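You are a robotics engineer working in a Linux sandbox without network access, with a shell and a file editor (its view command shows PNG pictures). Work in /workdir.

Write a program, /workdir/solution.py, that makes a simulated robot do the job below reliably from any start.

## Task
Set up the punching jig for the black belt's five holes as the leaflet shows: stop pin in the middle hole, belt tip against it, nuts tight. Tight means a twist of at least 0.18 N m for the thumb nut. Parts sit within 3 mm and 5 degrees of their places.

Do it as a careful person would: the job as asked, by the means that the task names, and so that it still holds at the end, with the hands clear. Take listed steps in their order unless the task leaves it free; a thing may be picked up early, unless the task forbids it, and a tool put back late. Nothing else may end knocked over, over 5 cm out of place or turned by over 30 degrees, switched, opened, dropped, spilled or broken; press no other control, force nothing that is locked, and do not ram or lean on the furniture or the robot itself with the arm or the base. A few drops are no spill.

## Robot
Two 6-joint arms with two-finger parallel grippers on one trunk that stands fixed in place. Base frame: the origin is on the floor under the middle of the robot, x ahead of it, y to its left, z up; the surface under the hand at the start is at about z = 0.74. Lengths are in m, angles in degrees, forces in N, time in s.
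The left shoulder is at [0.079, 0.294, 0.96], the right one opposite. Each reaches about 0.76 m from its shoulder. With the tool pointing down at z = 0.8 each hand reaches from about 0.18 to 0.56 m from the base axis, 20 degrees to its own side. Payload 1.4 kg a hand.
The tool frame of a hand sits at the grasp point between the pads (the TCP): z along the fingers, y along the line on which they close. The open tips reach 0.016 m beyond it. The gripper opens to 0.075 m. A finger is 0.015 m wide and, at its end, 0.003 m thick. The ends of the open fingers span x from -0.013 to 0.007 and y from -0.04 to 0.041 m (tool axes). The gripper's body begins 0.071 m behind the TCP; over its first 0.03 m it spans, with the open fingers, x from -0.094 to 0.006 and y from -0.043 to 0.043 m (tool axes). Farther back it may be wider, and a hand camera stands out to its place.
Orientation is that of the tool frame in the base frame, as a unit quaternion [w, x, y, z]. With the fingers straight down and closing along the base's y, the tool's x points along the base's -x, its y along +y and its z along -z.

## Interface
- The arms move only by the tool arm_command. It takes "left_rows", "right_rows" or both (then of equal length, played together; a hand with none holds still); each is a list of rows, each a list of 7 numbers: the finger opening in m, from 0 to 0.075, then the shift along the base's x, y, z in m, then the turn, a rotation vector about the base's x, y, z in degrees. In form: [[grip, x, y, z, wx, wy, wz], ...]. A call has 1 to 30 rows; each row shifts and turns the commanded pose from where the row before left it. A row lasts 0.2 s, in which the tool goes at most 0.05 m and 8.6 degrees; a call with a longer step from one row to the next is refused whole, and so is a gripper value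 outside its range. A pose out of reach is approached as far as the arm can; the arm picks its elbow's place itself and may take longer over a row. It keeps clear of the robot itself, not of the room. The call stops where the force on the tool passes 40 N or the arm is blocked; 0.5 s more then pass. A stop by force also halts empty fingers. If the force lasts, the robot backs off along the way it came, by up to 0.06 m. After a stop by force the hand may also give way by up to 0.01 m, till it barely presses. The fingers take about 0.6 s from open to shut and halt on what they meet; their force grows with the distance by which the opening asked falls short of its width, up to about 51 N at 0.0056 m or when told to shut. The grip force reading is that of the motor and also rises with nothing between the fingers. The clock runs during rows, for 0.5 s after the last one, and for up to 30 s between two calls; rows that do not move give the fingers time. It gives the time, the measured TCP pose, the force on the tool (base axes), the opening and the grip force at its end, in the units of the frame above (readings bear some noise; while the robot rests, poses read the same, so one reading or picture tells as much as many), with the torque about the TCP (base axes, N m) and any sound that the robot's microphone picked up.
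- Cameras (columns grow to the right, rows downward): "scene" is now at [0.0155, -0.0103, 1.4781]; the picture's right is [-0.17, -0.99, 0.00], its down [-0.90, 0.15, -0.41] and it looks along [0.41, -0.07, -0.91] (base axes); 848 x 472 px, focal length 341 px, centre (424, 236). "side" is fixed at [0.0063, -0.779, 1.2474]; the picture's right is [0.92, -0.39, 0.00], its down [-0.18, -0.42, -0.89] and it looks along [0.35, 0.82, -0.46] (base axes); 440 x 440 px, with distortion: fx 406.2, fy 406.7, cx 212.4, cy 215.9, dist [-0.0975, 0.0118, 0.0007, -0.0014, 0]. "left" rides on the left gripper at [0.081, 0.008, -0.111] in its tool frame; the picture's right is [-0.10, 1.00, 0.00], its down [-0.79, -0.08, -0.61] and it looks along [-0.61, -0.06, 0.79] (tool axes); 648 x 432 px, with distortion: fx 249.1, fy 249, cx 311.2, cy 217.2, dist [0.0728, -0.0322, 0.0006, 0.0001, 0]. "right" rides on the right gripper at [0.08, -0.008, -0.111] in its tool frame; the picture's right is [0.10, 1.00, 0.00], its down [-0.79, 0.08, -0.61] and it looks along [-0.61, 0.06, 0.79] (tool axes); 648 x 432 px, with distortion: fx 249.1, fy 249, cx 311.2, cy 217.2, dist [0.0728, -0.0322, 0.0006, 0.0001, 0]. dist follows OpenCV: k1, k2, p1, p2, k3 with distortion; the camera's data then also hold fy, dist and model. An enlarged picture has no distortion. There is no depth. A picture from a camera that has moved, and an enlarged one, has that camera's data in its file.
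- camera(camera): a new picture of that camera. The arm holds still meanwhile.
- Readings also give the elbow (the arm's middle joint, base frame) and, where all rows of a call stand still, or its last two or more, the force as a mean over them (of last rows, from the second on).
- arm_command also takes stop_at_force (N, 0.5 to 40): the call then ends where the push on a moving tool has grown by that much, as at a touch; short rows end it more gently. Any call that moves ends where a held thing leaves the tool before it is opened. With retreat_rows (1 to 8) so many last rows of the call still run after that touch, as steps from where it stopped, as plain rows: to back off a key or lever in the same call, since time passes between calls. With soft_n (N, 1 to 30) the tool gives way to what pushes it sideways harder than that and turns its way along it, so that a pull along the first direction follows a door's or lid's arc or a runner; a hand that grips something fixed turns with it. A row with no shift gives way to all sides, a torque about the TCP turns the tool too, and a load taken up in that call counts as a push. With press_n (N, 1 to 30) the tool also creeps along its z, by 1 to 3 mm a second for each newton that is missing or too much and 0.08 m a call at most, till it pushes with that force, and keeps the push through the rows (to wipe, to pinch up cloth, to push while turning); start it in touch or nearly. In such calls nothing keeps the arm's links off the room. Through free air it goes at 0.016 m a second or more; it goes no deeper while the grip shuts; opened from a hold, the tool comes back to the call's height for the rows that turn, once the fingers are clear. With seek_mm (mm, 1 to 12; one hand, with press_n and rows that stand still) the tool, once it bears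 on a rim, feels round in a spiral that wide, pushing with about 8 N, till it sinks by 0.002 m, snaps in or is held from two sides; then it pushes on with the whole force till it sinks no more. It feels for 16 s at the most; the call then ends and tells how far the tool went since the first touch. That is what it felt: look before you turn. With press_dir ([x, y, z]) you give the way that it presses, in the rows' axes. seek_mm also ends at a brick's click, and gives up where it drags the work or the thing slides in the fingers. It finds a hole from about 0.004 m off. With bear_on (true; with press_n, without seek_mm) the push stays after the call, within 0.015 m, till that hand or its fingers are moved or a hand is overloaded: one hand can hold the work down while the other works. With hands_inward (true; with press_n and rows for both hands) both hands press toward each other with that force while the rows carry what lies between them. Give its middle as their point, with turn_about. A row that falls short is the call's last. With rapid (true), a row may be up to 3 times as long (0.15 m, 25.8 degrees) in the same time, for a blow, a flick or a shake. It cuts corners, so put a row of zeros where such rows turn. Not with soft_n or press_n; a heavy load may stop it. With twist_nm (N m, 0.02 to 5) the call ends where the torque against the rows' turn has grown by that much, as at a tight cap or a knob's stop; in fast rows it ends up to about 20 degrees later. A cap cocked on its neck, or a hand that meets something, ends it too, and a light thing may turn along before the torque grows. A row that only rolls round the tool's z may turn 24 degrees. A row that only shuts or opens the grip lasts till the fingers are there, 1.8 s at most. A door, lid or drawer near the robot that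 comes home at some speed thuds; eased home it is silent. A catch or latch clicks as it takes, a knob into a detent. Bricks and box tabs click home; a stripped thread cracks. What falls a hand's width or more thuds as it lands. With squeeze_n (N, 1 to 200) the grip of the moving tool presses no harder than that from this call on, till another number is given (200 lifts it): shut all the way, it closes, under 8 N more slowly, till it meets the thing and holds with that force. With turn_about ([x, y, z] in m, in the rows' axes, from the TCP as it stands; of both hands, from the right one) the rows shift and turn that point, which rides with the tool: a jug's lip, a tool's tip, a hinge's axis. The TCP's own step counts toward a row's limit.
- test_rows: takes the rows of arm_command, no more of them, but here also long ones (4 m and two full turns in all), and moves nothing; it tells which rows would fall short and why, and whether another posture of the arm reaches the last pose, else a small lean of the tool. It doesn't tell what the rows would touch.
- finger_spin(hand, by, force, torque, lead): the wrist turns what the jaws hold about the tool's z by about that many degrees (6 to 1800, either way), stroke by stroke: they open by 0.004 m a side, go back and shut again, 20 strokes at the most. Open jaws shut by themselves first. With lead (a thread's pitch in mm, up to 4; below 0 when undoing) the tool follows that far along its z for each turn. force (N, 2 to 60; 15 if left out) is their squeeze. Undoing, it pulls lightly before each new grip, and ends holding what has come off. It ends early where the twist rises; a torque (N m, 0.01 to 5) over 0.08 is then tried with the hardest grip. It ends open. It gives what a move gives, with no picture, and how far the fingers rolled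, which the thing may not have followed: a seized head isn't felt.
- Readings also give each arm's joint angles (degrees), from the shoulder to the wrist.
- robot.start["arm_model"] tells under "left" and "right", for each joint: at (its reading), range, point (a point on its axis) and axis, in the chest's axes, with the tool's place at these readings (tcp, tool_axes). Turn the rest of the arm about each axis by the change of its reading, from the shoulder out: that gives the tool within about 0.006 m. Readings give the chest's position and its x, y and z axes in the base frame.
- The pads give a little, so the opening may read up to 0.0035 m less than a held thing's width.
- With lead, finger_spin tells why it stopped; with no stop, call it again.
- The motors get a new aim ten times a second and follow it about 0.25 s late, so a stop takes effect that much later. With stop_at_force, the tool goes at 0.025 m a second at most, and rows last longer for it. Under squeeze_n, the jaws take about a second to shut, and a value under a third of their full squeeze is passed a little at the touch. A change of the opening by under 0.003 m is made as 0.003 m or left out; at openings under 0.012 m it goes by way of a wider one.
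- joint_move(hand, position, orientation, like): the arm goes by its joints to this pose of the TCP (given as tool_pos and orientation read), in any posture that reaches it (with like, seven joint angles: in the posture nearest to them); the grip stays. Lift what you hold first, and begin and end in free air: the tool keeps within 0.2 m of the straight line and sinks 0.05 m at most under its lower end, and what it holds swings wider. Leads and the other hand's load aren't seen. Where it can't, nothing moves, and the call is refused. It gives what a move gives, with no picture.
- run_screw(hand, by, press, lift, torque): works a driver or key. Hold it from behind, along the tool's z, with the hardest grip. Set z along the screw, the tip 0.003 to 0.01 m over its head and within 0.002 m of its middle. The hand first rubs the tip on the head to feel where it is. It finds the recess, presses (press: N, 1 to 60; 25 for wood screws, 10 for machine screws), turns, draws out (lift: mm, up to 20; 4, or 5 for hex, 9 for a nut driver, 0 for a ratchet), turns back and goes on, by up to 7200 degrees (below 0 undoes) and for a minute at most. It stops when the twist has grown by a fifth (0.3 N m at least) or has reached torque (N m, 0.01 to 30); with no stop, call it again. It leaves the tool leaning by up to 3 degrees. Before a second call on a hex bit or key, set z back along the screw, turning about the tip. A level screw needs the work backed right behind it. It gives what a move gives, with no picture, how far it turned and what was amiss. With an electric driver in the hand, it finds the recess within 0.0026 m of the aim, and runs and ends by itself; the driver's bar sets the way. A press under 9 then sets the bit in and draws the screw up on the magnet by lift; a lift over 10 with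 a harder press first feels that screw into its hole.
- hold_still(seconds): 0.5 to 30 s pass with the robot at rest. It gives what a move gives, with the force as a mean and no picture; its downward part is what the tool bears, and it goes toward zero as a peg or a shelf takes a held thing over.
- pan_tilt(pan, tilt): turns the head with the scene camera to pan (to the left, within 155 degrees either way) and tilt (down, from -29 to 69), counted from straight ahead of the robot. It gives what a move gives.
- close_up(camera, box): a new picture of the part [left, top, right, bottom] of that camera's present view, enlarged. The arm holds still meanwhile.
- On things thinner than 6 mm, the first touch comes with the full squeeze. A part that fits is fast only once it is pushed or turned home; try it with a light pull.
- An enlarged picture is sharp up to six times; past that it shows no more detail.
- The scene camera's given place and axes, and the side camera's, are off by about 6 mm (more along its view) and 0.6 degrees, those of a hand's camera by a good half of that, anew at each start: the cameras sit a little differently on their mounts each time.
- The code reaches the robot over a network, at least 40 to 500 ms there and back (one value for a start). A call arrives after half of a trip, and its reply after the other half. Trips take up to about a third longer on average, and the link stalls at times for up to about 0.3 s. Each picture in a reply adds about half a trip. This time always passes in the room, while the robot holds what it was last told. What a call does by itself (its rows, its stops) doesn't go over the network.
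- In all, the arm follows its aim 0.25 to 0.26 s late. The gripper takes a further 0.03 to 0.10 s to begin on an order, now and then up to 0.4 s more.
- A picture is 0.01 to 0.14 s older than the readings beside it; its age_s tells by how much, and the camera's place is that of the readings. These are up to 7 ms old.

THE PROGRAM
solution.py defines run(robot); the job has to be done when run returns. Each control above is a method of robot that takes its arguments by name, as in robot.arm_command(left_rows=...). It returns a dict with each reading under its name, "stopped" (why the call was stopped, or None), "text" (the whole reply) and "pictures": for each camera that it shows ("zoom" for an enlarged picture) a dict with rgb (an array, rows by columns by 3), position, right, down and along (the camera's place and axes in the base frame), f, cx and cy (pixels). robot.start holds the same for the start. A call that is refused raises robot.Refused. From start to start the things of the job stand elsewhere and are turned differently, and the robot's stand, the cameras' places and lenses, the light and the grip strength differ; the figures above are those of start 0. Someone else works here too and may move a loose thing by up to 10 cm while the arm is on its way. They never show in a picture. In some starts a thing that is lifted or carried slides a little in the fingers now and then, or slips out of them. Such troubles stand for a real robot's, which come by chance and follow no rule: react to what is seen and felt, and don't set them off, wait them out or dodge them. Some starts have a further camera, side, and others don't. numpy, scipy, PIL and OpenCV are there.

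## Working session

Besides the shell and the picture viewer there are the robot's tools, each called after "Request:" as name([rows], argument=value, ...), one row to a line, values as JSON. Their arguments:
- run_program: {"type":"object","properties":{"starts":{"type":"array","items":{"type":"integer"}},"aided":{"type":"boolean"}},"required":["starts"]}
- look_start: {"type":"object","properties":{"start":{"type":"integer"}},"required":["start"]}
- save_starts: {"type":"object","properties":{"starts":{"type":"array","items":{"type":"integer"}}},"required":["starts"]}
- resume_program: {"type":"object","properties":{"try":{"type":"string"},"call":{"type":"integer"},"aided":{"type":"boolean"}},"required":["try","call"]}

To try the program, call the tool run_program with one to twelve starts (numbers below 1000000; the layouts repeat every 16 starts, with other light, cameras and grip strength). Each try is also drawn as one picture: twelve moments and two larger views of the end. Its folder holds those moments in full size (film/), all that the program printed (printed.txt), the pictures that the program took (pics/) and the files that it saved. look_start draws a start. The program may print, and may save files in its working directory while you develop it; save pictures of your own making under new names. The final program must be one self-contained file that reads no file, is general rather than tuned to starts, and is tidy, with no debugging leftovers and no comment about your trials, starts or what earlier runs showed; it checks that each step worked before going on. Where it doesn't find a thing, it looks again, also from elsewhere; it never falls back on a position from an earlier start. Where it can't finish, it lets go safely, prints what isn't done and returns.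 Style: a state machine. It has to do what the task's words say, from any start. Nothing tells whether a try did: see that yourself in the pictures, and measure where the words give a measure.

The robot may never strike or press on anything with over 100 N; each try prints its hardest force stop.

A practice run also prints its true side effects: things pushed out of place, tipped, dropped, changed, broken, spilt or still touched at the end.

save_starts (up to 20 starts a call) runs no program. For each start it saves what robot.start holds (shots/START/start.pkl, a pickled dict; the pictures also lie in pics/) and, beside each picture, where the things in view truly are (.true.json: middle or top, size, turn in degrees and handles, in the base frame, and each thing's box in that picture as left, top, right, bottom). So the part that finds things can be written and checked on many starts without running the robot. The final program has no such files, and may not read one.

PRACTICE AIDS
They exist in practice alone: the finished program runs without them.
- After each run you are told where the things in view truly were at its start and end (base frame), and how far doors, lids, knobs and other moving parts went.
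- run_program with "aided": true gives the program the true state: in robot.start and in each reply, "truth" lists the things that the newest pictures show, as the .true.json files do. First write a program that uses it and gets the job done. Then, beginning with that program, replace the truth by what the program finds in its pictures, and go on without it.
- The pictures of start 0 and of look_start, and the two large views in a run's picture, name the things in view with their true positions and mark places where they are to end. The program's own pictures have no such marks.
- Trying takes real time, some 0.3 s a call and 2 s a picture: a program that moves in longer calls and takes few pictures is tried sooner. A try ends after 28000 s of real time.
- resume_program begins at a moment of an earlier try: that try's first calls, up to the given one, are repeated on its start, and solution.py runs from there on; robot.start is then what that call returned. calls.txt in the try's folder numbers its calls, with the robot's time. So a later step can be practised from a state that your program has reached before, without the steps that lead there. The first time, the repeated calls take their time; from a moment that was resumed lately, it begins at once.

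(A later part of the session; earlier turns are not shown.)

```bash
cd /workdir && cat src/c_vision.py src/d_kin.py
```

```text
# ---------------------------------------------------------------- seeing

# Colours are compared as logarithms (brightness, red-green, yellow-blue), so that the step across
# an edge doesn't depend on the exposure or the colour cast.
TO_TONE = np.array([[1 / 3, 1 / 3, 1 / 3], [1, -1, 0], [0.5, 0.5, -1]], np.float32)

# material: its tone against the table's, and how much its brightness varies with the light
TONES = {
    "wood": (0.0, 0.0, 0.0, 0.15),
    "green": (-0.65, -0.50, -0.50, 0.25),
    "steel": (0.0, -0.10, -0.33, 0.45),
    "bevel": (-0.5, -0.10, -0.30, 0.45),
    "finger": (-1.2, -0.10, -0.35, 0.4),
    "rod": (-0.4, -0.03, -0.18, 0.45),
    "brass bore": (-1.0, 0.15, 0.5, 0.45),
    "hole": (-1.3, -0.15, -0.35, 0.5),
    "blue": (-0.2, -0.70, -0.95, 0.25),
    "red": (-0.65, 1.05, 0.30, 0.3),
    "brass": (-0.35, 0.15, 0.75, 0.3),
    "black": (-1.0, -0.12, -0.42, 0.4),
    "walnut": (-0.7, 0.30, 0.10, 0.3),
    "hand": (-1.2, -0.10, -0.35, 0.4),
}
SHADE = 0.35

Fit = namedtuple("Fit", "pose cov quality count")
Edges = namedtuple("Edges", "view points directions step slack typed")


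class View:
    """A picture and its camera, whose pose may be given in place of the one that came with it."""

    def __init__(self, picture, camera=None):
        self.rgb = np.asarray(picture["rgb"])
        self.size = np.array(self.rgb.shape[1::-1])
        self.f = np.array([picture["f"], picture.get("fy", picture["f"])], float)
        self.centre = np.array([picture["cx"], picture["cy"]], float) - 0.5
        self.dist = np.asarray(picture.get("dist", np.zeros(5)), float)
        self.camera = camera_pose(picture) if camera is None else camera
        self.tone = np.log(self.rgb.astype(np.float32) + 10) @ TO_TONE.T

    @property
    def eye(self):
        return self.camera[:3, 3]

    def project(self, points):
        local = (np.asarray(points) - self.eye) @ self.camera[:3, :3]
        xy = np.clip(local[..., :2] / np.maximum(local[..., 2:], 1e-3), -1.6, 1.6)
        k1, k2, p1, p2, _ = self.dist
        x, y, r2 = xy[..., 0], xy[..., 1], np.minimum((xy ** 2).sum(-1), 2.6)
        gain = 1 + k1 * r2 + k2 * r2 ** 2
        bent = np.stack([x * gain + 2 * p1 * x * y + p2 * (r2 + 2 * x * x),
                         y * gain + 2 * p2 * x * y + p1 * (r2 + 2 * y * y)], -1)
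        return bent * self.f + self.centre

    def inside(self, uv, margin=0):
        return np.all((uv >= margin) & (uv <= self.size - 1 - margin), axis=-1)

    def pixel(self, point):
        """The size in m of one pixel at that point."""
        return max((point - self.eye) @ self.camera[:3, 2], 0.03) / self.f[0]


def camera_pose(picture):
    axes = np.column_stack([picture["right"], picture["down"], picture["along"]])
    return pose(picture["position"], Rotation.from_matrix(axes).as_matrix())


def lookup(image, uv):
    flat = uv.reshape(-1, uv.shape[-2], 2).astype(np.float32)
    return cv2.remap(image, flat, None, cv2.INTER_LINEAR, borderMode=cv2.BORDER_REPLICATE).reshape(*uv.shape[:-1], -1)


def visible_edges(view, solids, T, others, most=2400):
    """Edge points of a body that the view should show, each with the change of tone across it."""
    eye = apply(inv(T), view.eye)
    found = [np.zeros((0, 7))]
    for solid in solids:
        middle = apply(T, solid.middle)
        pixel = view.pixel(middle)
        if view.inside(view.project(middle), -1.5 * solid.radius / pixel):
            points, directions = solid.edges(eye, max(3 * pixel, min(8 * pixel, solid.radius / 8)))
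            found.append(np.c_[points, directions, np.full(len(points), solid.sunk)])
    found = np.vstack(found)
    found = found[view.inside(view.project(apply(T, found[:, :3])), 6)]
    found = found[np.linspace(0, len(found) - 1, min(len(found), most)).astype(int)]
    points, directions = found[:, :3], found[:, 3:6]

    rays = apply(T, points) - view.eye
    distance, rays = norm(rays, axis=1) - found[:, 6], unit(rays)
    across = np.cross(rays, directions @ T[:3, :3].T)
    side = unit(across) * 2.0 / view.f[0]
    bodies = [(solids, T)] + list(others)
    depth = cast(view.eye, rays, bodies)[0]
    keep = np.flatnonzero((depth > distance - 0.4 * MM) & (norm(across, axis=1) > 0.3))
    (d0, m0, n0), (d1, m1, n1) = (cast(view.eye, unit(rays[keep] + s * side[keep]), bodies) for s in (-1, 1))
    typed = m0 != m1
    real = (typed | ((n0 * n1).sum(1) < 0.8)) & (m0 != "hand") & (m1 != "hand")
    real &= np.minimum(d0, d1) > distance[keep] - 3 * MM - 8 * distance[keep] / view.f[0]
    t0, t1 = (np.array([TONES[name] for name in m]).reshape(-1, 4) for m in (m0, m1))
    step = t1[:, :3] - t0[:, :3]
    step[:, 0] += SHADE * (n1[:, 2] - n0[:, 2])
    slack = np.hypot(t0[:, 3], t1[:, 3])
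    return Edges(view, points[keep][real], directions[keep][real], step[real], slack[real], typed[real])


def edge_normals(edges, T):
    """Where the edge points fall in the picture, and the unit normals of the edges there."""
    world = apply(T, edges.points)
    uv = edges.view.project(world)
    along = unit(edges.view.project(world + 0.1 * MM * edges.directions @ T[:3, :3].T) - uv)
    return uv, np.c_[-along[:, 1], along[:, 0]]


def edge_match(edges, step):
    """0 to 1: how well measured steps of tone (edge, trial, 3) agree with the expected ones."""
    expected = edges.step[:, None, :]
    colour = norm(edges.step[:, 1:], axis=1)[:, None]
    off = step - 0.8 * expected
    misfit = (off[..., 0] / (edges.slack[:, None] + 0.3 * np.abs(expected[..., 0]))) ** 2
    misfit += (off[..., 1:] ** 2).sum(-1) / (0.12 + 0.35 * colour) ** 2
    strength = (step ** 2).sum(-1)
    return strength / (strength + 0.12 ** 2) * np.exp(-0.5 * misfit)


def best_shift(edges, T, reach):
    """The shift in the picture, up to reach pixels, under which the edges match best, and that match."""
    pick = np.linspace(0, len(edges.points) - 1, min(len(edges.points), 250)).astype(int)
    edges = Edges(edges.view, *(a[pick] for a in edges[1:]))
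    uv, normal = edge_normals(edges, T)
    stride = max(1.5, reach / 14)
    tone = cv2.GaussianBlur(edges.view.tone, (0, 0), 0.5 * stride)
    ticks = np.arange(-reach, reach + 1e-6, stride)
    shifts = np.array([s for s in itertools.product(ticks, ticks) if norm(s) <= reach])
    at, half = uv[:, None] + shifts, max(2.0, 1.1 * stride) * normal[:, None]
    match = edge_match(edges, lookup(tone, at + half) - lookup(tone, at - half)) * edges.view.inside(at)
    score = np.average(match, axis=0, weights=0.3 + edges.typed) * (1 - 0.1 * (norm(shifts, axis=1) / reach) ** 2)
    return shifts[score.argmax()], score.max(), stride


def edge_offsets(edges, T, reach):
    """For each edge point: how far along its normal the matching edge lies, and how well it matches."""
    uv, normal = edge_normals(edges, T)
    ticks = np.arange(-int(reach) - 4, int(reach) + 5)
    line = uv[:, None] + ticks[:, None] * normal[:, None]
    along = np.c_[normal[:, 1], -normal[:, 0]][:, None]
    profile = sum(lookup(edges.view.tone, line + k * along) for k in (-1.5, 0, 1.5)) / 3
    slope = norm(profile[:, 4:-2] - profile[:, 2:-4], axis=-1)
    before, here, after = slope[:, :-2], slope[:, 1:-1], slope[:, 2:]
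    match = edge_match(edges, (profile[:, 7:-1] + profile[:, 6:-2] - profile[:, 2:-6] - profile[:, 1:-7]) / 2)
    match = match * ((here >= before) & (here > after) & edges.view.inside(line[:, 4:-4], 2))
    ticks = ticks[4:-4]
    rank = match * np.sqrt(here / (here.max(1, keepdims=True) + 1e-6)) * np.exp(-0.5 * (ticks / (0.8 * reach)) ** 2)
    row, best = np.arange(len(uv)), rank.argmax(1)
    a, b, c = before[row, best], here[row, best], after[row, best]
    fraction = np.clip(0.5 * (a - c) / np.minimum(a - 2 * b + c, -1e-6), -0.5, 0.5)
    return ticks[best] + fraction, match[row, best]


def edge_jacobian(edges, T):
    """Pixels that each edge point moves along its normal for a step of the body."""
    uv, normal = edge_normals(edges, T)
    moved = [edges.view.project(apply(T @ nudge(1e-5 * e), edges.points)) for e in np.eye(6)]
    return np.stack([((m - uv) * normal).sum(1) for m in moved], 1) / 1e-5


def fit(views, solids, T0, cov, others=()):
    """Fit a body's edges to the views, from the pose T0 with that covariance (in the body's frame)."""
    def gather(T):
        found = (visible_edges(view, solids, T, others) for view in views)
        return [edges for edges in found if len(edges.points) > 8]

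    T, sets = T0, gather(T0)
    if not sets:
        return Fit(T0, cov, 0.0, 0)
    main = max(sets, key=lambda edges: len(edges.points))
    middle = main.points.mean(0)
    J = np.stack([main.view.project(apply(T0 @ nudge(1e-5 * e), middle)) - main.view.project(apply(T0, middle))
                  for e in np.eye(6)], 1) / 1e-5
    reach = 2.5 * np.sqrt(np.linalg.eigvalsh(J @ cov @ J.T).max())
    remaining = cov
    if reach > 6:
        offset, _, stride = best_shift(main, T0, min(reach, 120))
        gain = cov @ J.T @ inv(J @ cov @ J.T + np.eye(2) * stride ** 2 / 4)
        T, remaining = T0 @ nudge(gain @ offset), cov - gain @ J @ cov
        sets = gather(T)
    doubt = max([np.sqrt(np.einsum("ij,jk,ik->i", j, remaining, j)).mean()
                 for j in (edge_jacobian(edges, T) for edges in sets)], default=0)
    reaches = [r for r in (20, 14, 10, 7, 5) if r < 4 * doubt + 4] + [4, 3, 3]
    prior = inv(cov + 1e-12 * np.eye(6))
    information = prior
    for k, reach in enumerate(reaches):
        if k in (2, len(reaches) - 2):
            sets = gather(T)
        if not sets:
            return Fit(T0, cov, 0.0, 0)
        offset, match = np.hstack([edge_offsets(edges, T, reach) for edges in sets])
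        J = np.vstack([edge_jacobian(edges, T) for edges in sets])
        typed = np.hstack([edges.typed for edges in sets])
        strength = match * (0.4 + 0.6 * typed) * min(1, 12 / np.sqrt(len(J)))
        drift, step = step_of(inv(T0) @ T), np.zeros(6)
        for scale in (0.6 * reach, 0.4 * reach, 0.3 * reach, 0.25 * reach):
            weight = strength / (1 + ((offset - J @ step) / scale) ** 2) ** 2 / max(1, reach / 4) ** 2
            information = prior + J.T @ (J * weight[:, None])
            step = np.linalg.solve(information, J.T @ (weight * offset) - prior @ drift)
        T = T @ nudge(step)
    agrees = np.minimum(match / 0.35, 1) * np.exp(-0.5 * ((offset - J @ step) / 1.5) ** 2)
    return Fit(T, inv(information), np.average(agrees, weights=0.2 + typed), len(J))


# ---------------------------------------------------------------- the arms' geometry

SHOULDER_Z = 0.96
SHOULDER_OUT = 0.02
UPPER_ARM = 0.264
FOREARM = np.array([0.245, 0.0, 0.06])
WRIST_DROP = 0.074
WRIST_TO_TCP = np.array([-0.044, 0.0, -0.1663])
DOWN = np.diag([-1.0, 1.0, -1.0, 1.0])
# swing, shoulder, elbow, wrist pitch, wrist lean, roll
JOINT_LOW = np.array([-110.0, -40.0, 20.0, -86.0, -86.0, -117.0])
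JOINT_HIGH = np.array([110.0, 116.0, 160.0, 87.0, 86.0, 117.0])
JOINT_AXES = (2, 1, 1, 1, 0, 2)


def arm_base(side):
    return np.array([0.06, 0.3 if side == "left" else -0.3, SHOULDER_Z])


def arm_frames(side, q):
    """The frame after each joint, and the tool's."""
    links = (arm_base(side), (SHOULDER_OUT, 0, 0), (0, 0, UPPER_ARM), FOREARM, (0, 0, -WRIST_DROP), (0, 0, 0))
    frames, T = [], np.eye(4)
    for link, axis, angle in zip(links, JOINT_AXES, q - np.array([0, 0, 90, 90, 0, 0])):
        T = T @ pose(link, rotation(np.eye(3)[axis] * angle * DEG))
        frames.append(T)
    return frames + [T @ pose(WRIST_TO_TCP) @ DOWN]


def joints_for(side, T):
    """The joint angles for a tool pose; beyond reach, the elbow's angle lies under its range."""
    rot = T[:3, :3] @ DOWN[:3, :3]
    wrist = T[:3, 3] - rot @ WRIST_TO_TCP - arm_base(side)
    swing = np.arctan2(wrist[1], wrist[0])
    rot = rotation((0, 0, -swing)) @ rot
    pitch = np.arctan2(rot[0, 2], rot[2, 2])
    lean, roll = -np.arcsin(np.clip(rot[1, 2], -1, 1)), np.arctan2(rot[1, 0], rot[1, 1])
    out = np.hypot(wrist[0], wrist[1]) - SHOULDER_OUT + WRIST_DROP * np.sin(pitch)
    up = wrist[2] + WRIST_DROP * np.cos(pitch)
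    fore = norm(FOREARM)
    cosine = (out ** 2 + up ** 2 - UPPER_ARM ** 2 - fore ** 2) / (2 * UPPER_ARM * fore)
    bend = np.arccos(np.clip(cosine, -1, 1))
    shoulder = np.arctan2(out, up) - np.arctan2(fore * np.sin(bend), UPPER_ARM + fore * np.cos(bend))
    elbow = bend + np.arctan2(FOREARM[2], FOREARM[0]) - 2 * max(cosine - 1, 0)
    return np.array([swing, shoulder, elbow, np.pi + pitch - shoulder - elbow, lean, roll]) / DEG


def joint_margin(side, T):
    """Degrees that the nearest joint keeps from the end of its range."""
    q = joints_for(side, T)
    return min((q - JOINT_LOW).min(), (JOINT_HIGH - q).min())


def sweep(side, A, B, count):
    """Tool poses from A to B round the arm's base, with the wrist turning within its range."""
    def coordinates(T):
        q, p = joints_for(side, T), T[:3, 3] - arm_base(side)
        return np.array([np.arctan2(p[1], p[0]) / DEG, np.hypot(p[0], p[1]), T[2, 3],
                         q[0], q[1] + q[2] + q[3] - 180, q[4], q[5]])

    poses = []
    for bearing, out, z, swing, pitch, lean, roll in np.linspace(coordinates(A), coordinates(B), count + 1)[1:]:
        p = arm_base(side) + out * np.array([np.cos(bearing * DEG), np.sin(bearing * DEG), 0])
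        poses.append(shift(p[0], p[1], z) @ turn("z", swing) @ turn("y", pitch) @ turn("x", lean)
                     @ turn("z", roll) @ DOWN)
    return poses
```

```bash
cd /workdir && cat tools/dev.py exp/base2.py exp/cal.py; cat /tmp/k.py
```

```text
import sys,json,glob,pickle,os
from PIL import Image
def load_src(*names):
    g={}
    for f in sorted(glob.glob('/workdir/src/*.py')):
        if not names or os.path.basename(f)[0] in names: exec(compile(open(f).read(),f,'exec'),g)
    return g
import numpy as np, cv2
def pic(f):
    f=f if f.endswith('.png') else glob.glob(f+'*.png')[0]
    p=json.load(open(f[:-4]+'.json')); p['rgb']=np.array(Image.open(f).convert('RGB')); return p
def overlay(g,view,items,others=(),sc=1,text=''):
    im=cv2.resize(view.rgb,None,fx=sc,fy=sc,interpolation=cv2.INTER_CUBIC)
    for solids,T in items:
        e=g['visible_edges'](view,solids,T,others)
        if len(e.points)==0: continue
        uv,n=g['edge_normals'](e,T); off,m=g['edge_offsets'](e,T,3)
        for p,o,k in zip(uv,off,m):
            c=(0,255,0) if k>0.2 and abs(o)<1.5 else (255,255,0) if k>0.2 else (255,0,0)
            q=((p+0.5)*sc).astype(int); im[max(q[1]-1,0):q[1]+1,max(q[0]-1,0):q[0]+1]=c
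    cv2.putText(im,text,(4,14),0,0.45,(255,0,255),1)
    return im
def sheet(ims,out,cols=3,sc=1):
    ims=[cv2.resize(i,None,fx=sc,fy=sc,interpolation=cv2.INTER_AREA) for i in ims]
    w=max(i.shape[1] for i in ims);h=max(i.shape[0] for i in ims);rows=(len(ims)+cols-1)//cols
    M=np.zeros((rows*h,cols*w,3),np.uint8)
    for k,i in enumerate(ims): M[k//cols*h:k//cols*h+i.shape[0],k%cols*w:k%cols*w+i.shape[1]]=i
    Image.fromarray(M).save(out)
def load_log(run):
    L=pickle.load(open(f'/workdir/runs/{run}/log.pkl','rb'))
    for l in L:
        for p in l['out'].get('pictures',{}).values(): p['rgb']=cv2.imdecode(p['rgb'],1)
    return L
def bundle(g,make,D,items,free,iters=4):
    """items: list of [views,T,cov,others]; refines dims D (mm) jointly with the poses."""
    G=type('G',(),g)
    for it in range(iters):
        S=make(D); Sk=[make({**D,k:D[k]+0.05}) for k in free]
        H=np.eye(len(free))*0.3; b=np.zeros(len(free)); rr=[]
        for item in items:
            views,T,cov,others=item[:4]
            r=g['fit'](views,S,T,cov,others); item[1]=T=r.pose
            A=[];B=[];O=[];W=[]
            for v in views:
                eye=g['apply'](np.linalg.inv(T),v.eye)
                e=g['visible_edges'](v,S,T,others)
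                if len(e.points)<8: continue
                off,m=g['edge_offsets'](e,T,4 if it<2 else 3); Jp=g['edge_jacobian'](e,T); uv,n=g['edge_normals'](e,T)
                # which solid/edge does each point belong to: nearest dense sample
                from scipy.spatial import cKDTree
                def dense(SS,ref):
                    out=[]
                    for s,s0 in zip(SS,ref):
                        if hasattr(s,'rims'):
                            rims=s.rims[1:] if s.flat else s.rims
                            P=[s.rim(z,rad,90)[0] for z,rad in rims]
                            if not s.flat: P+=[P[0]+(P[1]-P[0])*t for t in np.linspace(0.03,0.97,16)]
                            out+=P
                        else:
                            out+=[a+(c-a)*np.linspace(0.002,0.998,120)[:,None] for a,c in s.lines]
                    return np.vstack(out)
                P0=dense(S,S); idx=cKDTree(P0).query(e.points)[1]
                Jd=np.stack([((v.project(g['apply'](T,e.points+(dense(s,S)[idx]-P0[idx])))-uv)*n).sum(1)/0.05 for s in Sk],1)
                A.append(Jp);B.append(Jd);O.append(off);W.append(m/(1+(off/2)**2)**2)
            if not A: continue
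            A,B,O,W=np.vstack(A),np.vstack(B),np.hstack(O),np.hstack(W)
            Hp=A.T@(A*W[:,None])+np.linalg.inv(cov+1e-12*np.eye(6))*(item[4] if len(item)>4 else 1); C=B.T@(A*W[:,None])
            H+=B.T@(B*W[:,None])-C@np.linalg.solve(Hp,C.T); b+=B.T@(W*O)-C@np.linalg.solve(Hp,A.T@(W*O))
            rr.append((r.quality,np.sqrt(np.average(O**2,weights=W))))
        d=np.linalg.solve(H,b)
        for k,x in zip(free,d): D[k]+=x
        print(it,np.mean(rr,0).round(3),np.min(rr,0).round(2),{k:round(float(D[k]),2) for k in free})
    return D
import pickle
LOG=[]
class L:
    def __init__(s,r): s.r=r; s.start=r.start; s.Refused=r.Refused; s.last=r.start; s.n=0
    def __getattr__(s,n):
        f=getattr(s.r,n)
        def g(**k):
            o=f(**k); s.n+=1
            if 'left_tool_pos' in o: s.last=o
            LOG.append(dict(n=s.n,name=n,args=k,out=o,state={a:b for a,b in s.last.items() if a!='pictures'}))
            return o
        return g
def read(o,h):
    q=o[h+'_orientation']; return pose(o[h+'_tool_pos'],Rotation.from_quat([*q[1:],q[0]]).as_matrix())
def down(p,yaw=0,pitch=0,roll=0): return pose(p)@turn('z',yaw)@DOWN@turn('y',pitch)@turn('x',roll)
class Hand:
    def __init__(s,r,h): s.r=r; s.h=h; s.cmd=read(r.start,h); s.g=0.075
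    def now(s): return read(s.r.last,s.h)
    def go(s,T,g=None,v=0.03,w=7,still=1,line=False,**k):
        if g is not None: s.g=g
        if joint_margin(s.h,T)<0: print('UNREACHABLE',T[:3,3],joints_for(s.h,T)); return
        n=1
        while True:
            P=[s.cmd]+([blend(s.cmd,T,(i+1)/n) for i in range(n)] if line else sweep(s.h,s.cmd,T,n))
            G=np.array([gap(a,b) for a,b in zip(P,P[1:])])
            if G[:,0].max()<=v and G[:,1].max()<=w: break
            n+=1
        rows=[[s.g,*(b[:3,3]-a[:3,3]),*(rotation_vector(b[:3,:3]@a[:3,:3].T)/DEG)] for a,b in zip(P,P[1:])]+[[s.g,0,0,0,0,0,0]]*still
        rows=[[float(x) for x in r] for r in rows]
        while rows:
            o=s.r.arm_command(**{s.h+'_rows':rows[:30]},**k); rows=rows[30:]
            if o['stopped']: print('STOP',o['stopped']); s.cmd=read(o,s.h); return o
        s.cmd=T.copy()
        if gap(s.cmd,s.now())[0]>0.006: print('OFF',gap(s.cmd,s.now()),o['text'][:200]); s.cmd=s.now()
        return o
def zoom(r,cam,v,P,k):
    u,vv=v.project(np.array(P)); W,H=v.size; w,h=W/k,H/k
    l=min(max(u-w/2,0),W-w);t=min(max(vv-h/2,0),H-h)
    return r.close_up(camera=cam,box=[int(l),int(t),int(l+w),int(t+h)])['pictures']['zoom']
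def save():
    for l in LOG:
        for p in l['out'].get('pictures',{}).values(): p['rgb']=cv2.imencode('.png',p['rgb'])[1]
    pickle.dump(LOG,open('log.pkl','wb'))
import time
def run(robot):
    t0=time.time()
    r=L(robot); H={h:Hand(r,h) for h in('left','right')}
    park={'left':down([0.2,0.5,0.98],40),'right':down([0.2,-0.55,0.98],-40)}
    for h in H: H[h].go(park[h])
    r.pan_tilt(pan=0,tilt=57)
    v=View(r.camera(camera='scene')['pictures']['scene'])
    # jig from green blob
    t=v.tone-np.median(v.tone[200:300,300:550].reshape(-1,3),0)
    xs,ys=np.meshgrid(np.arange(0.3,0.62,0.002),np.arange(-0.35,0.2,0.002),indexing='ij')
    m=lookup(t,v.project(np.stack([xs,ys,0*xs+0.755],-1)))
    m=((m[...,1]<-0.3)&(m[...,2]>-0.75)).astype(np.float32)
    s=cv2.boxFilter(m,-1,(150,50)); i,j=np.unravel_index(s.argmax(),s.shape); c=np.array([xs[i,j],ys[i,j],0.75]); print('jig',c)
    zoom(r,'scene',v,c,5.5)
    rng=np.random.default_rng(int(v.f[0]*10))
    for h in H:
        a=H[h]; v0=View(robot.start['pictures'][h]); M=inv(read(robot.start,h))@v0.camera
        for g in (0.075,0.04,0.01):
            a.go(a.cmd,g=g,still=4); v0.camera=a.now()@M
            zoom(r,h,v0,apply(a.now(),[0,0,0.0]),3)
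        a.g=0.075; n=0
        while n<26:
            p=c+rng.uniform([-0.16,-0.2,0.085],[0.04,0.2,0.17])
            wide=rng.random()<0.4
            T=down(p,rng.uniform(-180,180),rng.uniform(-30,30)*wide,rng.uniform(-20,20)*wide)
            if joint_margin(h,T)<3: continue
            v0.camera=T@M; uv=v0.project(c)
            if not(130<uv[0]<520 and 90<uv[1]<230): continue
            if min(joint_margin(h,P) for P in sweep(h,a.cmd,T,12))<0: continue
            a.go(T); n+=1
            zoom(r,h,v0,c,1.6)
        a.go(park[h])
    save(); print(time.time()-t0)
import sys,time; sys.path.insert(0,'/workdir/tools')
from dev import *
from scipy.optimize import least_squares
g=load_src(); globals().update(g); exec(open('/workdir/exp/base2.py').read())
np.set_printoptions(precision=2,suppress=True,linewidth=170)
U=np.r_[[MM]*3,[DEG]*3]
def mount(h):
    s=1 if h=='left' else -1
    return pose([0.0805,0.008*s,-0.111],Rotation.from_matrix(np.array([[-0.1*s,1,0],[-0.79,-0.078*s,-0.612],[-0.61,-0.061*s,0.79]]).T).as_matrix())
CAL={}
for (run,h),D in pickle.load(open('/tmp/cal.pkl','rb')).items():
    D=[d for d in D if d['q']>0.62]; Q=[joints_for(h,d['read']) for d in D]
    def res(x):
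        out=[step_of(inv(nudge(x[12:18]*U)@arm_frames(h,q+x[:6])[-1])@d['true']@inv(mount(h)@nudge(x[6:12]*U)))/U for d,q in zip(D,Q)]
        return np.r_[(np.array(out)/np.array([.5,.5,.5,.12,.12,.12])).ravel(),x[:6]/2,x[6:12]/np.array([3,3,3,.4,.4,.4]),x[12:18]/np.array([2,2,.3,.02,.02,.02])]
    CAL[run,h]=least_squares(res,np.zeros(18),loss='cauchy').x
def true_tool(run,h,state):
    x=CAL[run,h]; return nudge(x[12:18]*U)@arm_frames(h,joints_for(h,read(state,h))+x[:6])[-1]
def true_mount(run,h): return mount(h)@nudge(CAL[run,h][6:12]*U)
```

View /workdir/start0/pics/000_scene.png

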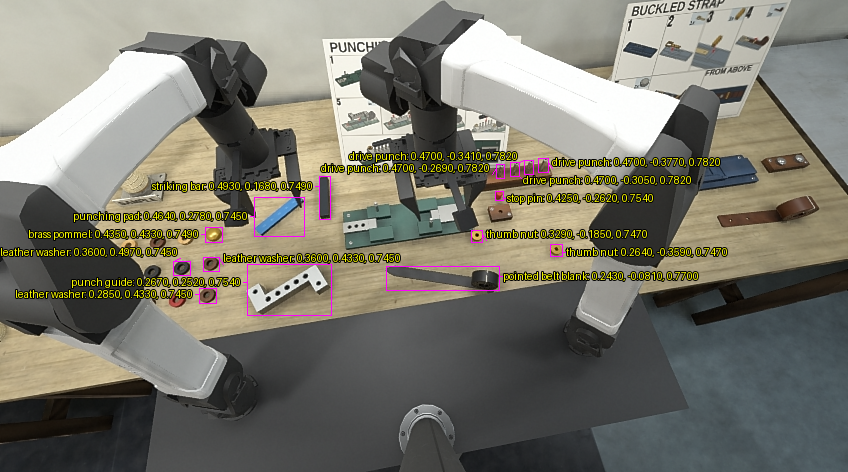

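```bash
cd /workdir && ls runs runs/* | head -80; cat shots/0/pics/000_scene.true.json | head -c 3500
```

```text
runs:
002_start4
003_start1
004_start1
005_start1
006_start1
006_start13
006_start2
006_start4
007_start1

runs/002_start4:
calls.txt
film
film.png
pics
printed.txt
solution.py

runs/003_start1:
calls.txt
film
film.png
pics
printed.txt
solution.py

runs/004_start1:
calls.txt
film
film.png
log.pkl
pics
printed.txt
solution.py

runs/005_start1:
calls.txt
film
film.png
log.pkl
pics
printed.txt
solution.py

runs/006_start1:
calls.txt
film
film.png
log.pkl
pics
printed.txt
solution.py

runs/006_start13:
calls.txt
film
film.png
log.pkl
pics
printed.txt
solution.py

runs/006_start2:
film
film.png
pics
printed.txt
solution.py

runs/006_start4:
calls.txt
film
film.png
log.pkl
pics
printed.txt
solution.py

runs/007_start1:
{"time_s": 0.0, "things": [{"name": "punching pad", "centre": [0.464, 0.278, 0.745], "size": [0.13, 0.025, 0.01], "yaw": 129.0, "tilt": 0, "foot_top_z": [0.74, 0.75], "box": [254, 197, 304, 236]}, {"name": "stop pin", "centre": [0.425, -0.262, 0.754], "size": [0.016, 0.016, 0.028], "yaw": 14.0, "tilt": 0, "foot_top_z": [0.74, 0.768], "box": [495, 191, 503, 200]}, {"name": "pointed belt blank", "centre": [0.243, -0.081, 0.77], "size": [0.252, 0.025, 0.06], "yaw": -108.0, "tilt": 0, "foot_top_z": [0.74, 0.8], "box": [386, 266, 499, 290]}, {"name": "punch guide", "centre": [0.267, 0.252, 0.754], "size": [0.15, 0.088, 0.028], "yaw": -64.0, "tilt": 0, "foot_top_z": [0.74, 0.768], "box": [247, 264, 331, 315]}, {"name": "drive punch", "centre": [0.47, -0.233, 0.782], "size": [0.01, 0.01, 0.072], "yaw": -90.0, "tilt": 0, "foot_top_z": [0.746, 0.818]}, {"name": "drive punch", "centre": [0.47, -0.269, 0.782], "size": [0.01, 0.01, 0.072], "yaw": -90.0, "tilt":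 0, "foot_top_z": [0.746, 0.818], "box": [496, 164, 504, 178]}, {"name": "drive punch", "centre": [0.47, -0.305, 0.782], "size": [0.01, 0.01, 0.072], "yaw": -90.0, "tilt": 0, "foot_top_z": [0.746, 0.818], "box": [510, 162, 519, 176]}, {"name": "drive punch", "centre": [0.47, -0.341, 0.782], "size": [0.01, 0.01, 0.072], "yaw": -90.0, "tilt": 0, "foot_top_z": [0.746, 0.818], "box": [524, 160, 533, 174]}, {"name": "drive punch", "centre": [0.47, -0.377, 0.782], "size": [0.01, 0.01, 0.072], "yaw": -90.0, "tilt": 0, "foot_top_z": [0.746, 0.818], "box": [538, 158, 548, 172]}, {"name": "striking bar", "centre": [0.493, 0.168, 0.749], "size": [0.112, 0.022, 0.018], "yaw": 179.0, "tilt": 0, "foot_top_z": [0.74, 0.758], "box": [319, 176, 330, 219]}, {"name": "thumb nut", "centre": [0.329, -0.185, 0.747], "size": [0.026, 0.026, 0.014], "yaw": -115.0, "tilt": 0, "foot_top_z": [0.74, 0.754], "box": [471, 230, 482, 242]}, {"name": "thumb nut", "centre": [0.264, -0.359, 0.747], "size": [0.026, 0.026, 0.014], "yaw": -118.0, "tilt": 0, "foot_top_z": [0.74, 0.754], "box": [550, 244, 562, 256]}, {"name": "leather washer", "centre": [0.36, 0.433, 0.745], "size": [0.032, 0.032, 0.01], "yaw": -90.0, "tilt": 0, "foot_top_z": [0.74, 0.749], "box": [203, 257, 219, 271]}, {"name": "leather washer", "centre": [0.285, 0.433, 0.745], "size": [0.032, 0.032, 0.01], "yaw": -90.0, "tilt": 0, "foot_top_z": [0.74, 0.749], "box": [199, 288, 216, 303]}, {"name": "brass pommel", "centre": [0.435, 0.433, 0.749], "size": [0.034, 0.034, 0.018], "yaw": -90.0, "tilt": 0, "foot_top_z": [0.74, 0.758], "box": [205, 227, 222, 242]}, {"name": "leather washer", "centre": [0.36, 0.497, 0.745], "size": [0.032, 0.032, 0.01], "yaw": -90.0, "tilt": 0, "foot_top_z": [0.74, 0.749], "box": [173, 261, 190, 275]}]}
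```

```bash
cd /workdir && ls runs/007_start1/pics/*.png | wc -l && cat exp/geo.py && python3 tools/mont.py /tmp/m.png 5 0.5 $(ls runs/007_start1/pics/*.png | head -40) && ls runs/00[2-5]*/pics/*.png | head -20; cat tools/mont.py
```

```text
40
def run(robot):
    r=L(robot); H={h:Hand(r,h) for h in('left','right')}
    park={'left':down([0.2,0.5,0.98],40),'right':down([0.2,-0.55,0.98],-40)}
    for h in H: H[h].go(park[h])
    r.pan_tilt(pan=0,tilt=57)
    v=View(r.camera(camera='scene')['pictures']['scene'])
    zoom(r,'scene',v,[0.44,-0.02,0.75],5.5)
    a=H['left']; p=np.array([0.36,0.02,0.93]); d=unit(p-v.eye)
    for ax in ('y','x'):
        best=None
        for s in (1,-1):
            for ang in range(0,360,10):
                T=frame_along(d*s,p)@turn('z',ang)@(turn('x',90) if ax=='y' else turn('y',90))
                if ax=='x' and T[:3,0]@d<0: continue
                m=joint_margin('left',T)
                if T[2,2]<0.2 and (best is None or m>best[0]): best=(m,T)
        print(best[0]); a.go(best[1],g=0.0 if ax=='y' else 0.03,still=3)
        zoom(r,'scene',v,apply(a.now(),[-0.01,0,-0.03]),4.5); zoom(r,'scene',v,apply(a.now(),[0,0,-0.09]),2)
    a.g=0.075; a.go(park['left'])
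    things={'left':[([0.291,0.204,0.76],2.0,0.1),([0.508,0.242,0.75],2.2,0.07),([0.584,0.36,0.745],2,0.08),([0.44,0.094,0.758],4,0.06),([0.47,0.04,0.78],3,0.08),([0.34,-0.0,0.745],2,0.09)],
            'right':[([0.381,-0.285,0.748],6,0.05),([0.348,-0.248,0.75],6,0.06),([0.343,-0.139,0.77],3,0.08),([0.52,-0.305,0.79],2,0.08),([0.52,-0.233,0.80],4,0.06),([0.43,-0.255,0.75],4,0.06),([0.44,-0.08,0.76],3,0.09)]}
    rng=np.random.default_rng(0)
    for h in H:
        a=H[h]; v0=View(robot.start['pictures'][h]); M=inv(read(robot.start,h))@v0.camera
        for c,k,dz in things[h]:
            n=0;c=np.array(c); used=[]
            for it in range(3000):
                T=down(c,rng.uniform(-180,180),rng.uniform(-40,20),rng.uniform(-15,15))@shift(-0.01,0,-dz)
                if joint_margin(h,T)<3 or T[2,3]<0.80+0.04*(h=='right')or min(joint_margin(h,P) for P in sweep(h,a.cmd,T,12))<0: continue
                if any(gap(T,u)[1]<60-it/60 for u in used): continue
                used.append(T)
                a.go(T,w=8.4); v0.camera=a.now()@M; zoom(r,h,v0,c,k); n+=1
                if n==3: break
            a.go(shift(0,0,0.03)@a.cmd)
        a.go(park[h])
    save()
runs/002_start4/pics/000_left.png
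runs/002_start4/pics/000_right.png
runs/002_start4/pics/000_scene.png
runs/002_start4/pics/000_side.png
runs/002_start4/pics/002_scene.png
runs/002_start4/pics/003_zoom.png
runs/002_start4/pics/004_zoom.png
runs/003_start1/pics/000_left.png
runs/003_start1/pics/000_right.png
runs/003_start1/pics/000_scene.png
runs/003_start1/pics/000_side.png
runs/003_start1/pics/001_zoom.png
runs/003_start1/pics/002_zoom.png
runs/003_start1/pics/003_zoom.png
runs/003_start1/pics/004_zoom.png
runs/003_start1/pics/005_zoom.png
runs/003_start1/pics/006_zoom.png
runs/003_start1/pics/007_zoom.png
runs/003_start1/pics/008_zoom.png
runs/003_start1/pics/009_zoom.png
import sys,numpy as np
from PIL import Image,ImageDraw
out=sys.argv[1];cols=int(sys.argv[2]);sc=float(sys.argv[3]);fs=sys.argv[4:]
ims=[Image.open(f).convert('RGB') for f in fs]
ims=[i.resize((int(i.width*sc),int(i.height*sc)),Image.LANCZOS) for i in ims]
w=max(i.width for i in ims);h=max(i.height for i in ims)
rows=(len(ims)+cols-1)//cols
M=Image.new('RGB',(w*cols,h*rows))
for k,i in enumerate(ims):
    ImageDraw.Draw(i).text((3,3),'/'.join(fs[k].split('/')[-3:]),fill=(255,0,255))
    M.paste(i,((k%cols)*w,(k//cols)*h))
M.save(out)
```

View /tmp/m.png

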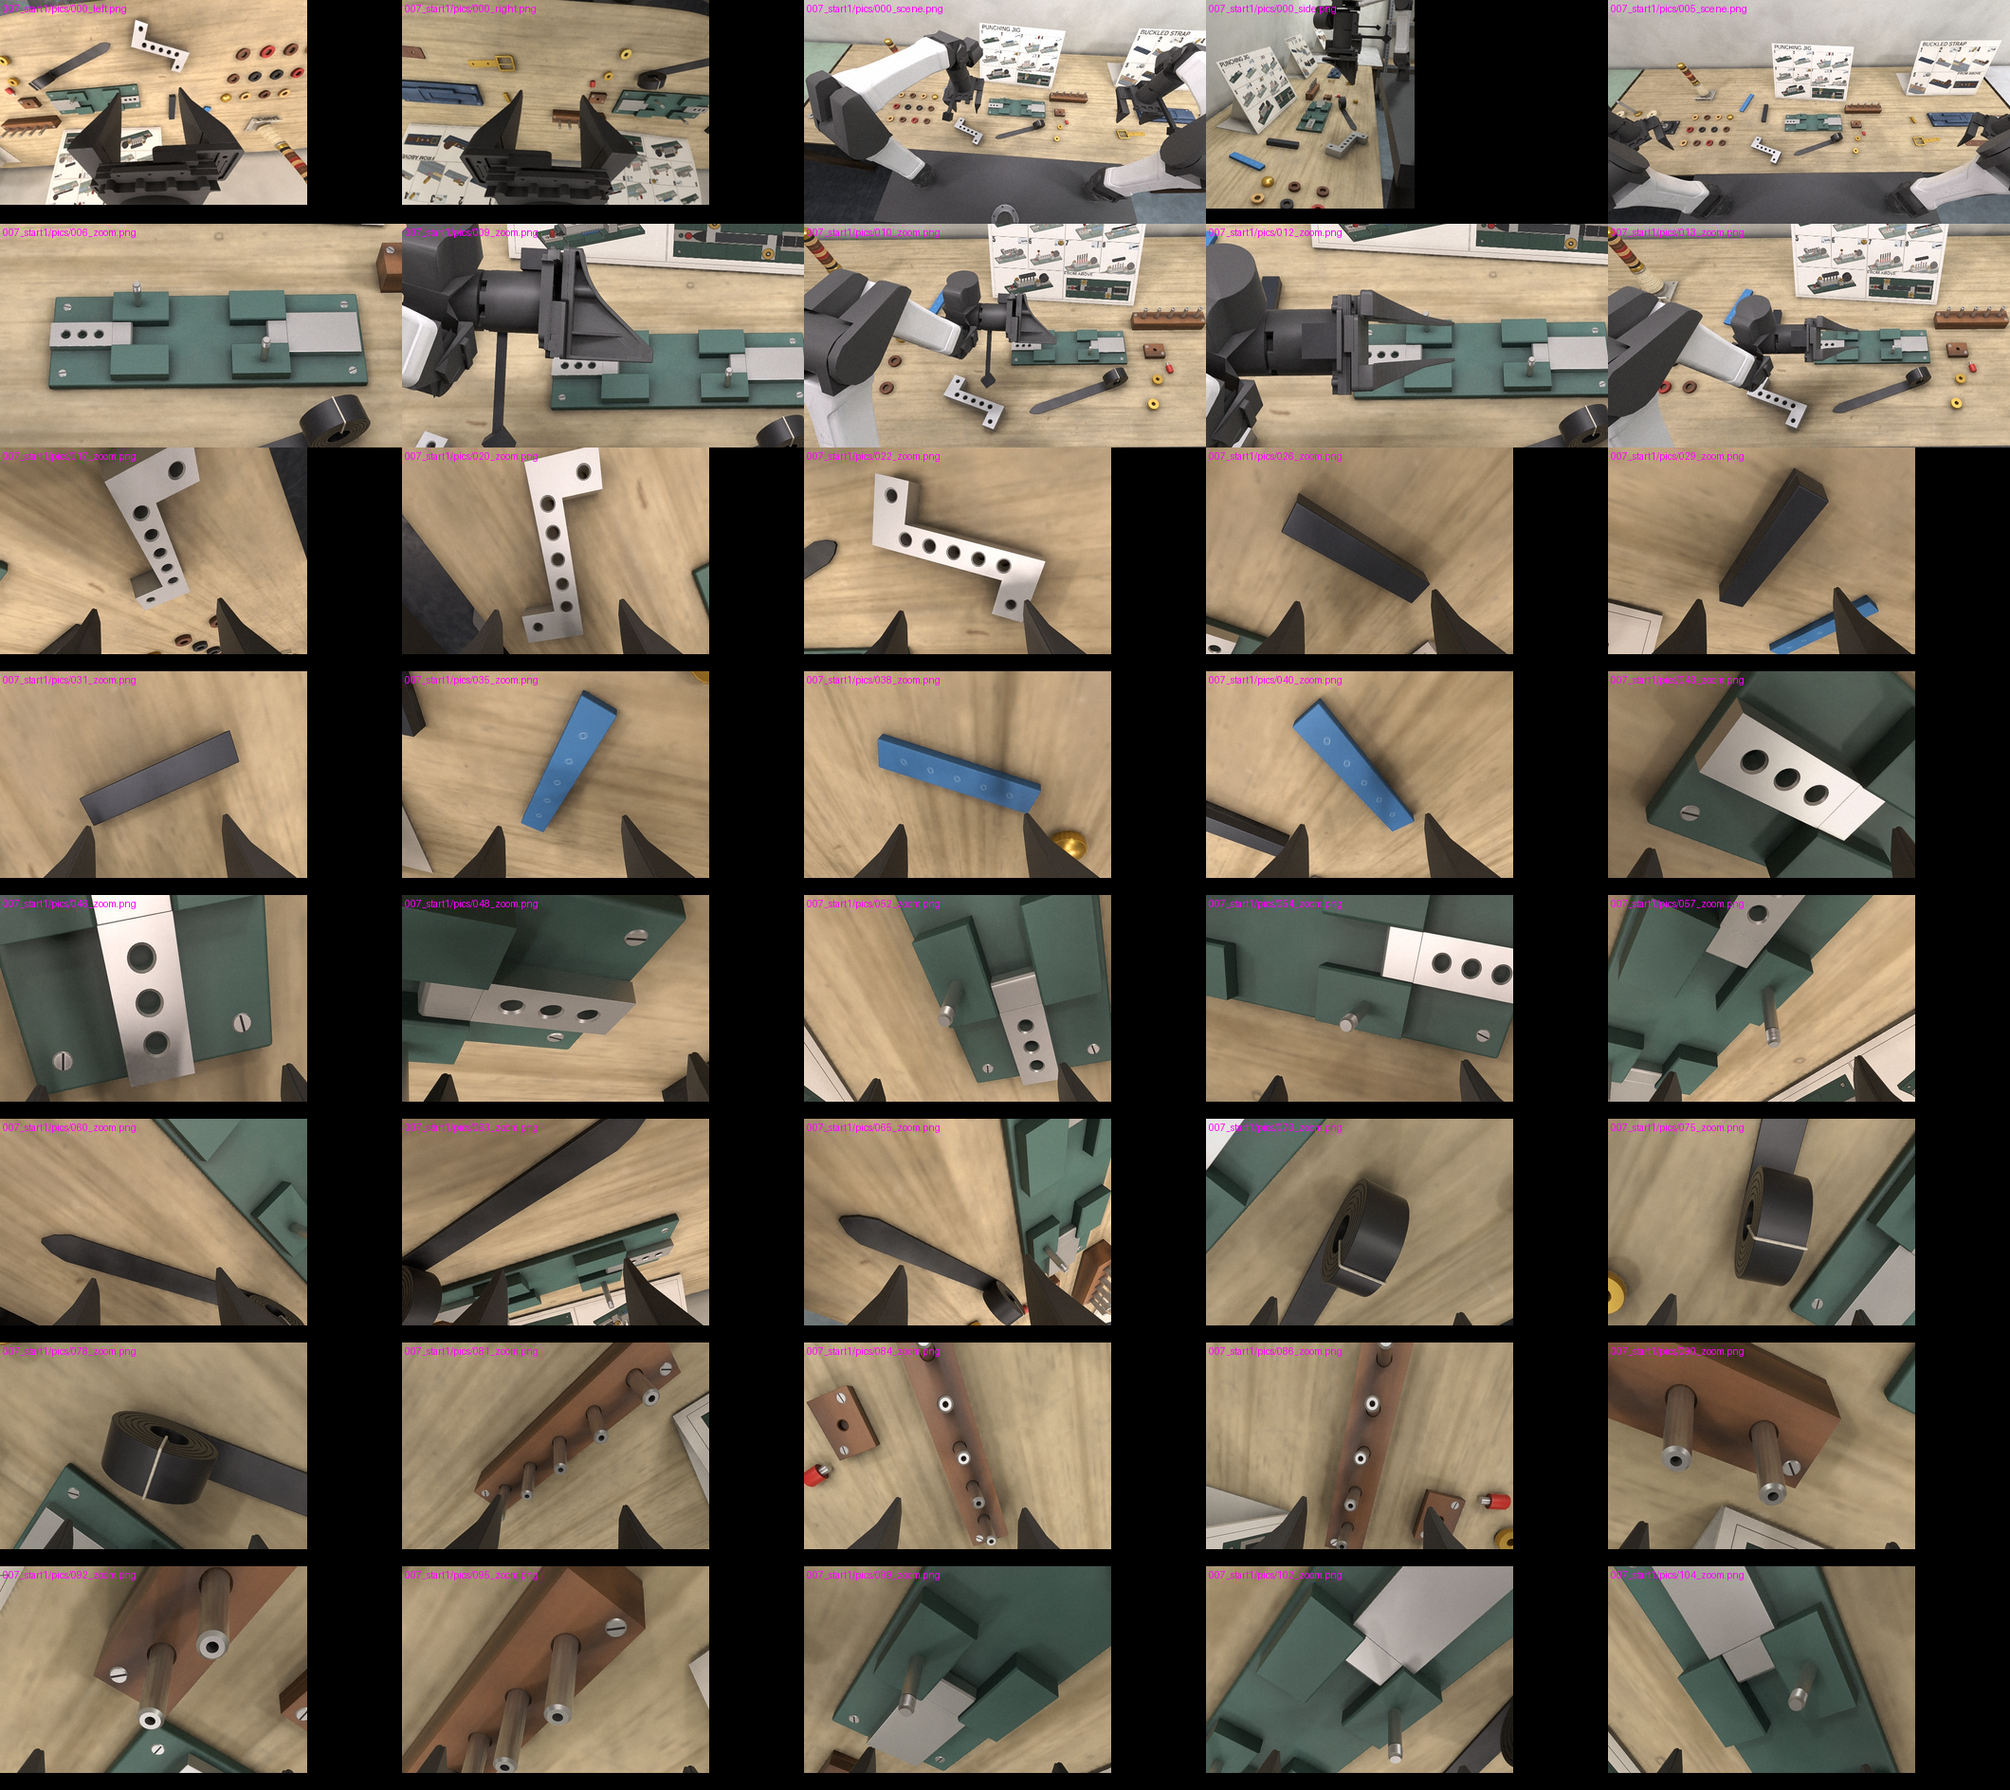

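```bash
cd /workdir && ls runs/005_start1/pics/ | grep png | tr '\n' ' '; python3 tools/mont.py /tmp/m.png 2 1 runs/005_start1/pics/08[0-9]*.png | head; python3 - <<'E'
import json,glob
import numpy as np
for s in range(16):
    t=json.load(open(f'/workdir/shots/{s}/pics/000_scene.true.json'))['things']
    seen={}
    for f in glob.glob(f'/workdir/shots/{s}/pics/*.true.json'):
        for x in json.load(open(f))['things']: seen[(x['name'],tuple(x['centre']))]=x
    print(s,[(x['name'][:9],x['centre'][:2],x['yaw'],x['tilt']) for x in seen.values() if x['name'] in('stop pin',)], sorted({x['name'] for x in seen.values()}-{'stop pin','drive punch','thumb nut','punch guide','punching pad','striking bar','pointed belt blank'}) if s<2 else '')
E
```

```text
000_left.png 000_right.png 000_scene.png 000_side.png 003_scene.png 004_zoom.png 005_zoom.png 006_zoom.png 007_zoom.png 008_zoom.png 009_zoom.png 010_zoom.png 013_left.png 014_zoom.png 016_left.png 017_zoom.png 020_left.png 021_zoom.png 023_left.png 024_zoom.png 027_left.png 028_zoom.png 030_left.png 031_zoom.png 034_left.png 035_zoom.png 037_left.png 038_zoom.png 042_left.png 043_zoom.png 045_left.png 046_zoom.png 049_left.png 050_zoom.png 052_scene.png 053_zoom.png 054_side.png 055_zoom.png 057_scene.png 058_zoom.png 059_side.png 060_zoom.png 062_scene.png 063_zoom.png 064_side.png 065_zoom.png 069_right.png 070_zoom.png 072_right.png 073_zoom.png 076_right.png 077_zoom.png 079_right.png 080_zoom.png 083_right.png 084_zoom.png 086_right.png 087_zoom.png 0 [('stop pin', [0.425, -0.262], 14.0, 0)] ['brass pommel', 'leather washer']
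1 [('stop pin', [0.381, -0.285], 100.0, 90)] ['belt keeper', 'brass buckle', 'brass buckle prong', 'leather washer']
2 [('stop pin', [0.412, -0.364], 172.0, 0)] 
3 [('stop pin', [0.542, -0.257], 89.0, 0)] 
4 [('stop pin', [0.323, -0.096], -23.0, 0)] 
5 [('stop pin', [0.484, -0.214], -52.0, 0)] 
6 [('stop pin', [0.539, -0.197], 135.0, 0)] 
7 [('stop pin', [0.377, -0.163], -177.0, 90)] 
8 [('stop pin', [0.418, -0.22], 76.0, 0)] 
9 [('stop pin', [0.279, -0.113], 78.0, 0)] 
10 [('stop pin', [0.368, -0.416], -1.0, 0)] 
11 [('stop pin', [0.469, -0.252], -89.0, 90)] 
12 [('stop pin', [0.331, -0.248], -96.0, 0)] 
13 [('stop pin', [0.488, -0.391], 11.0, 0)] 
14 [('stop pin', [0.25, -0.144], -117.0, 0)] 
15 [('stop pin', [0.429, -0.249], 14.0, 0)] 
```

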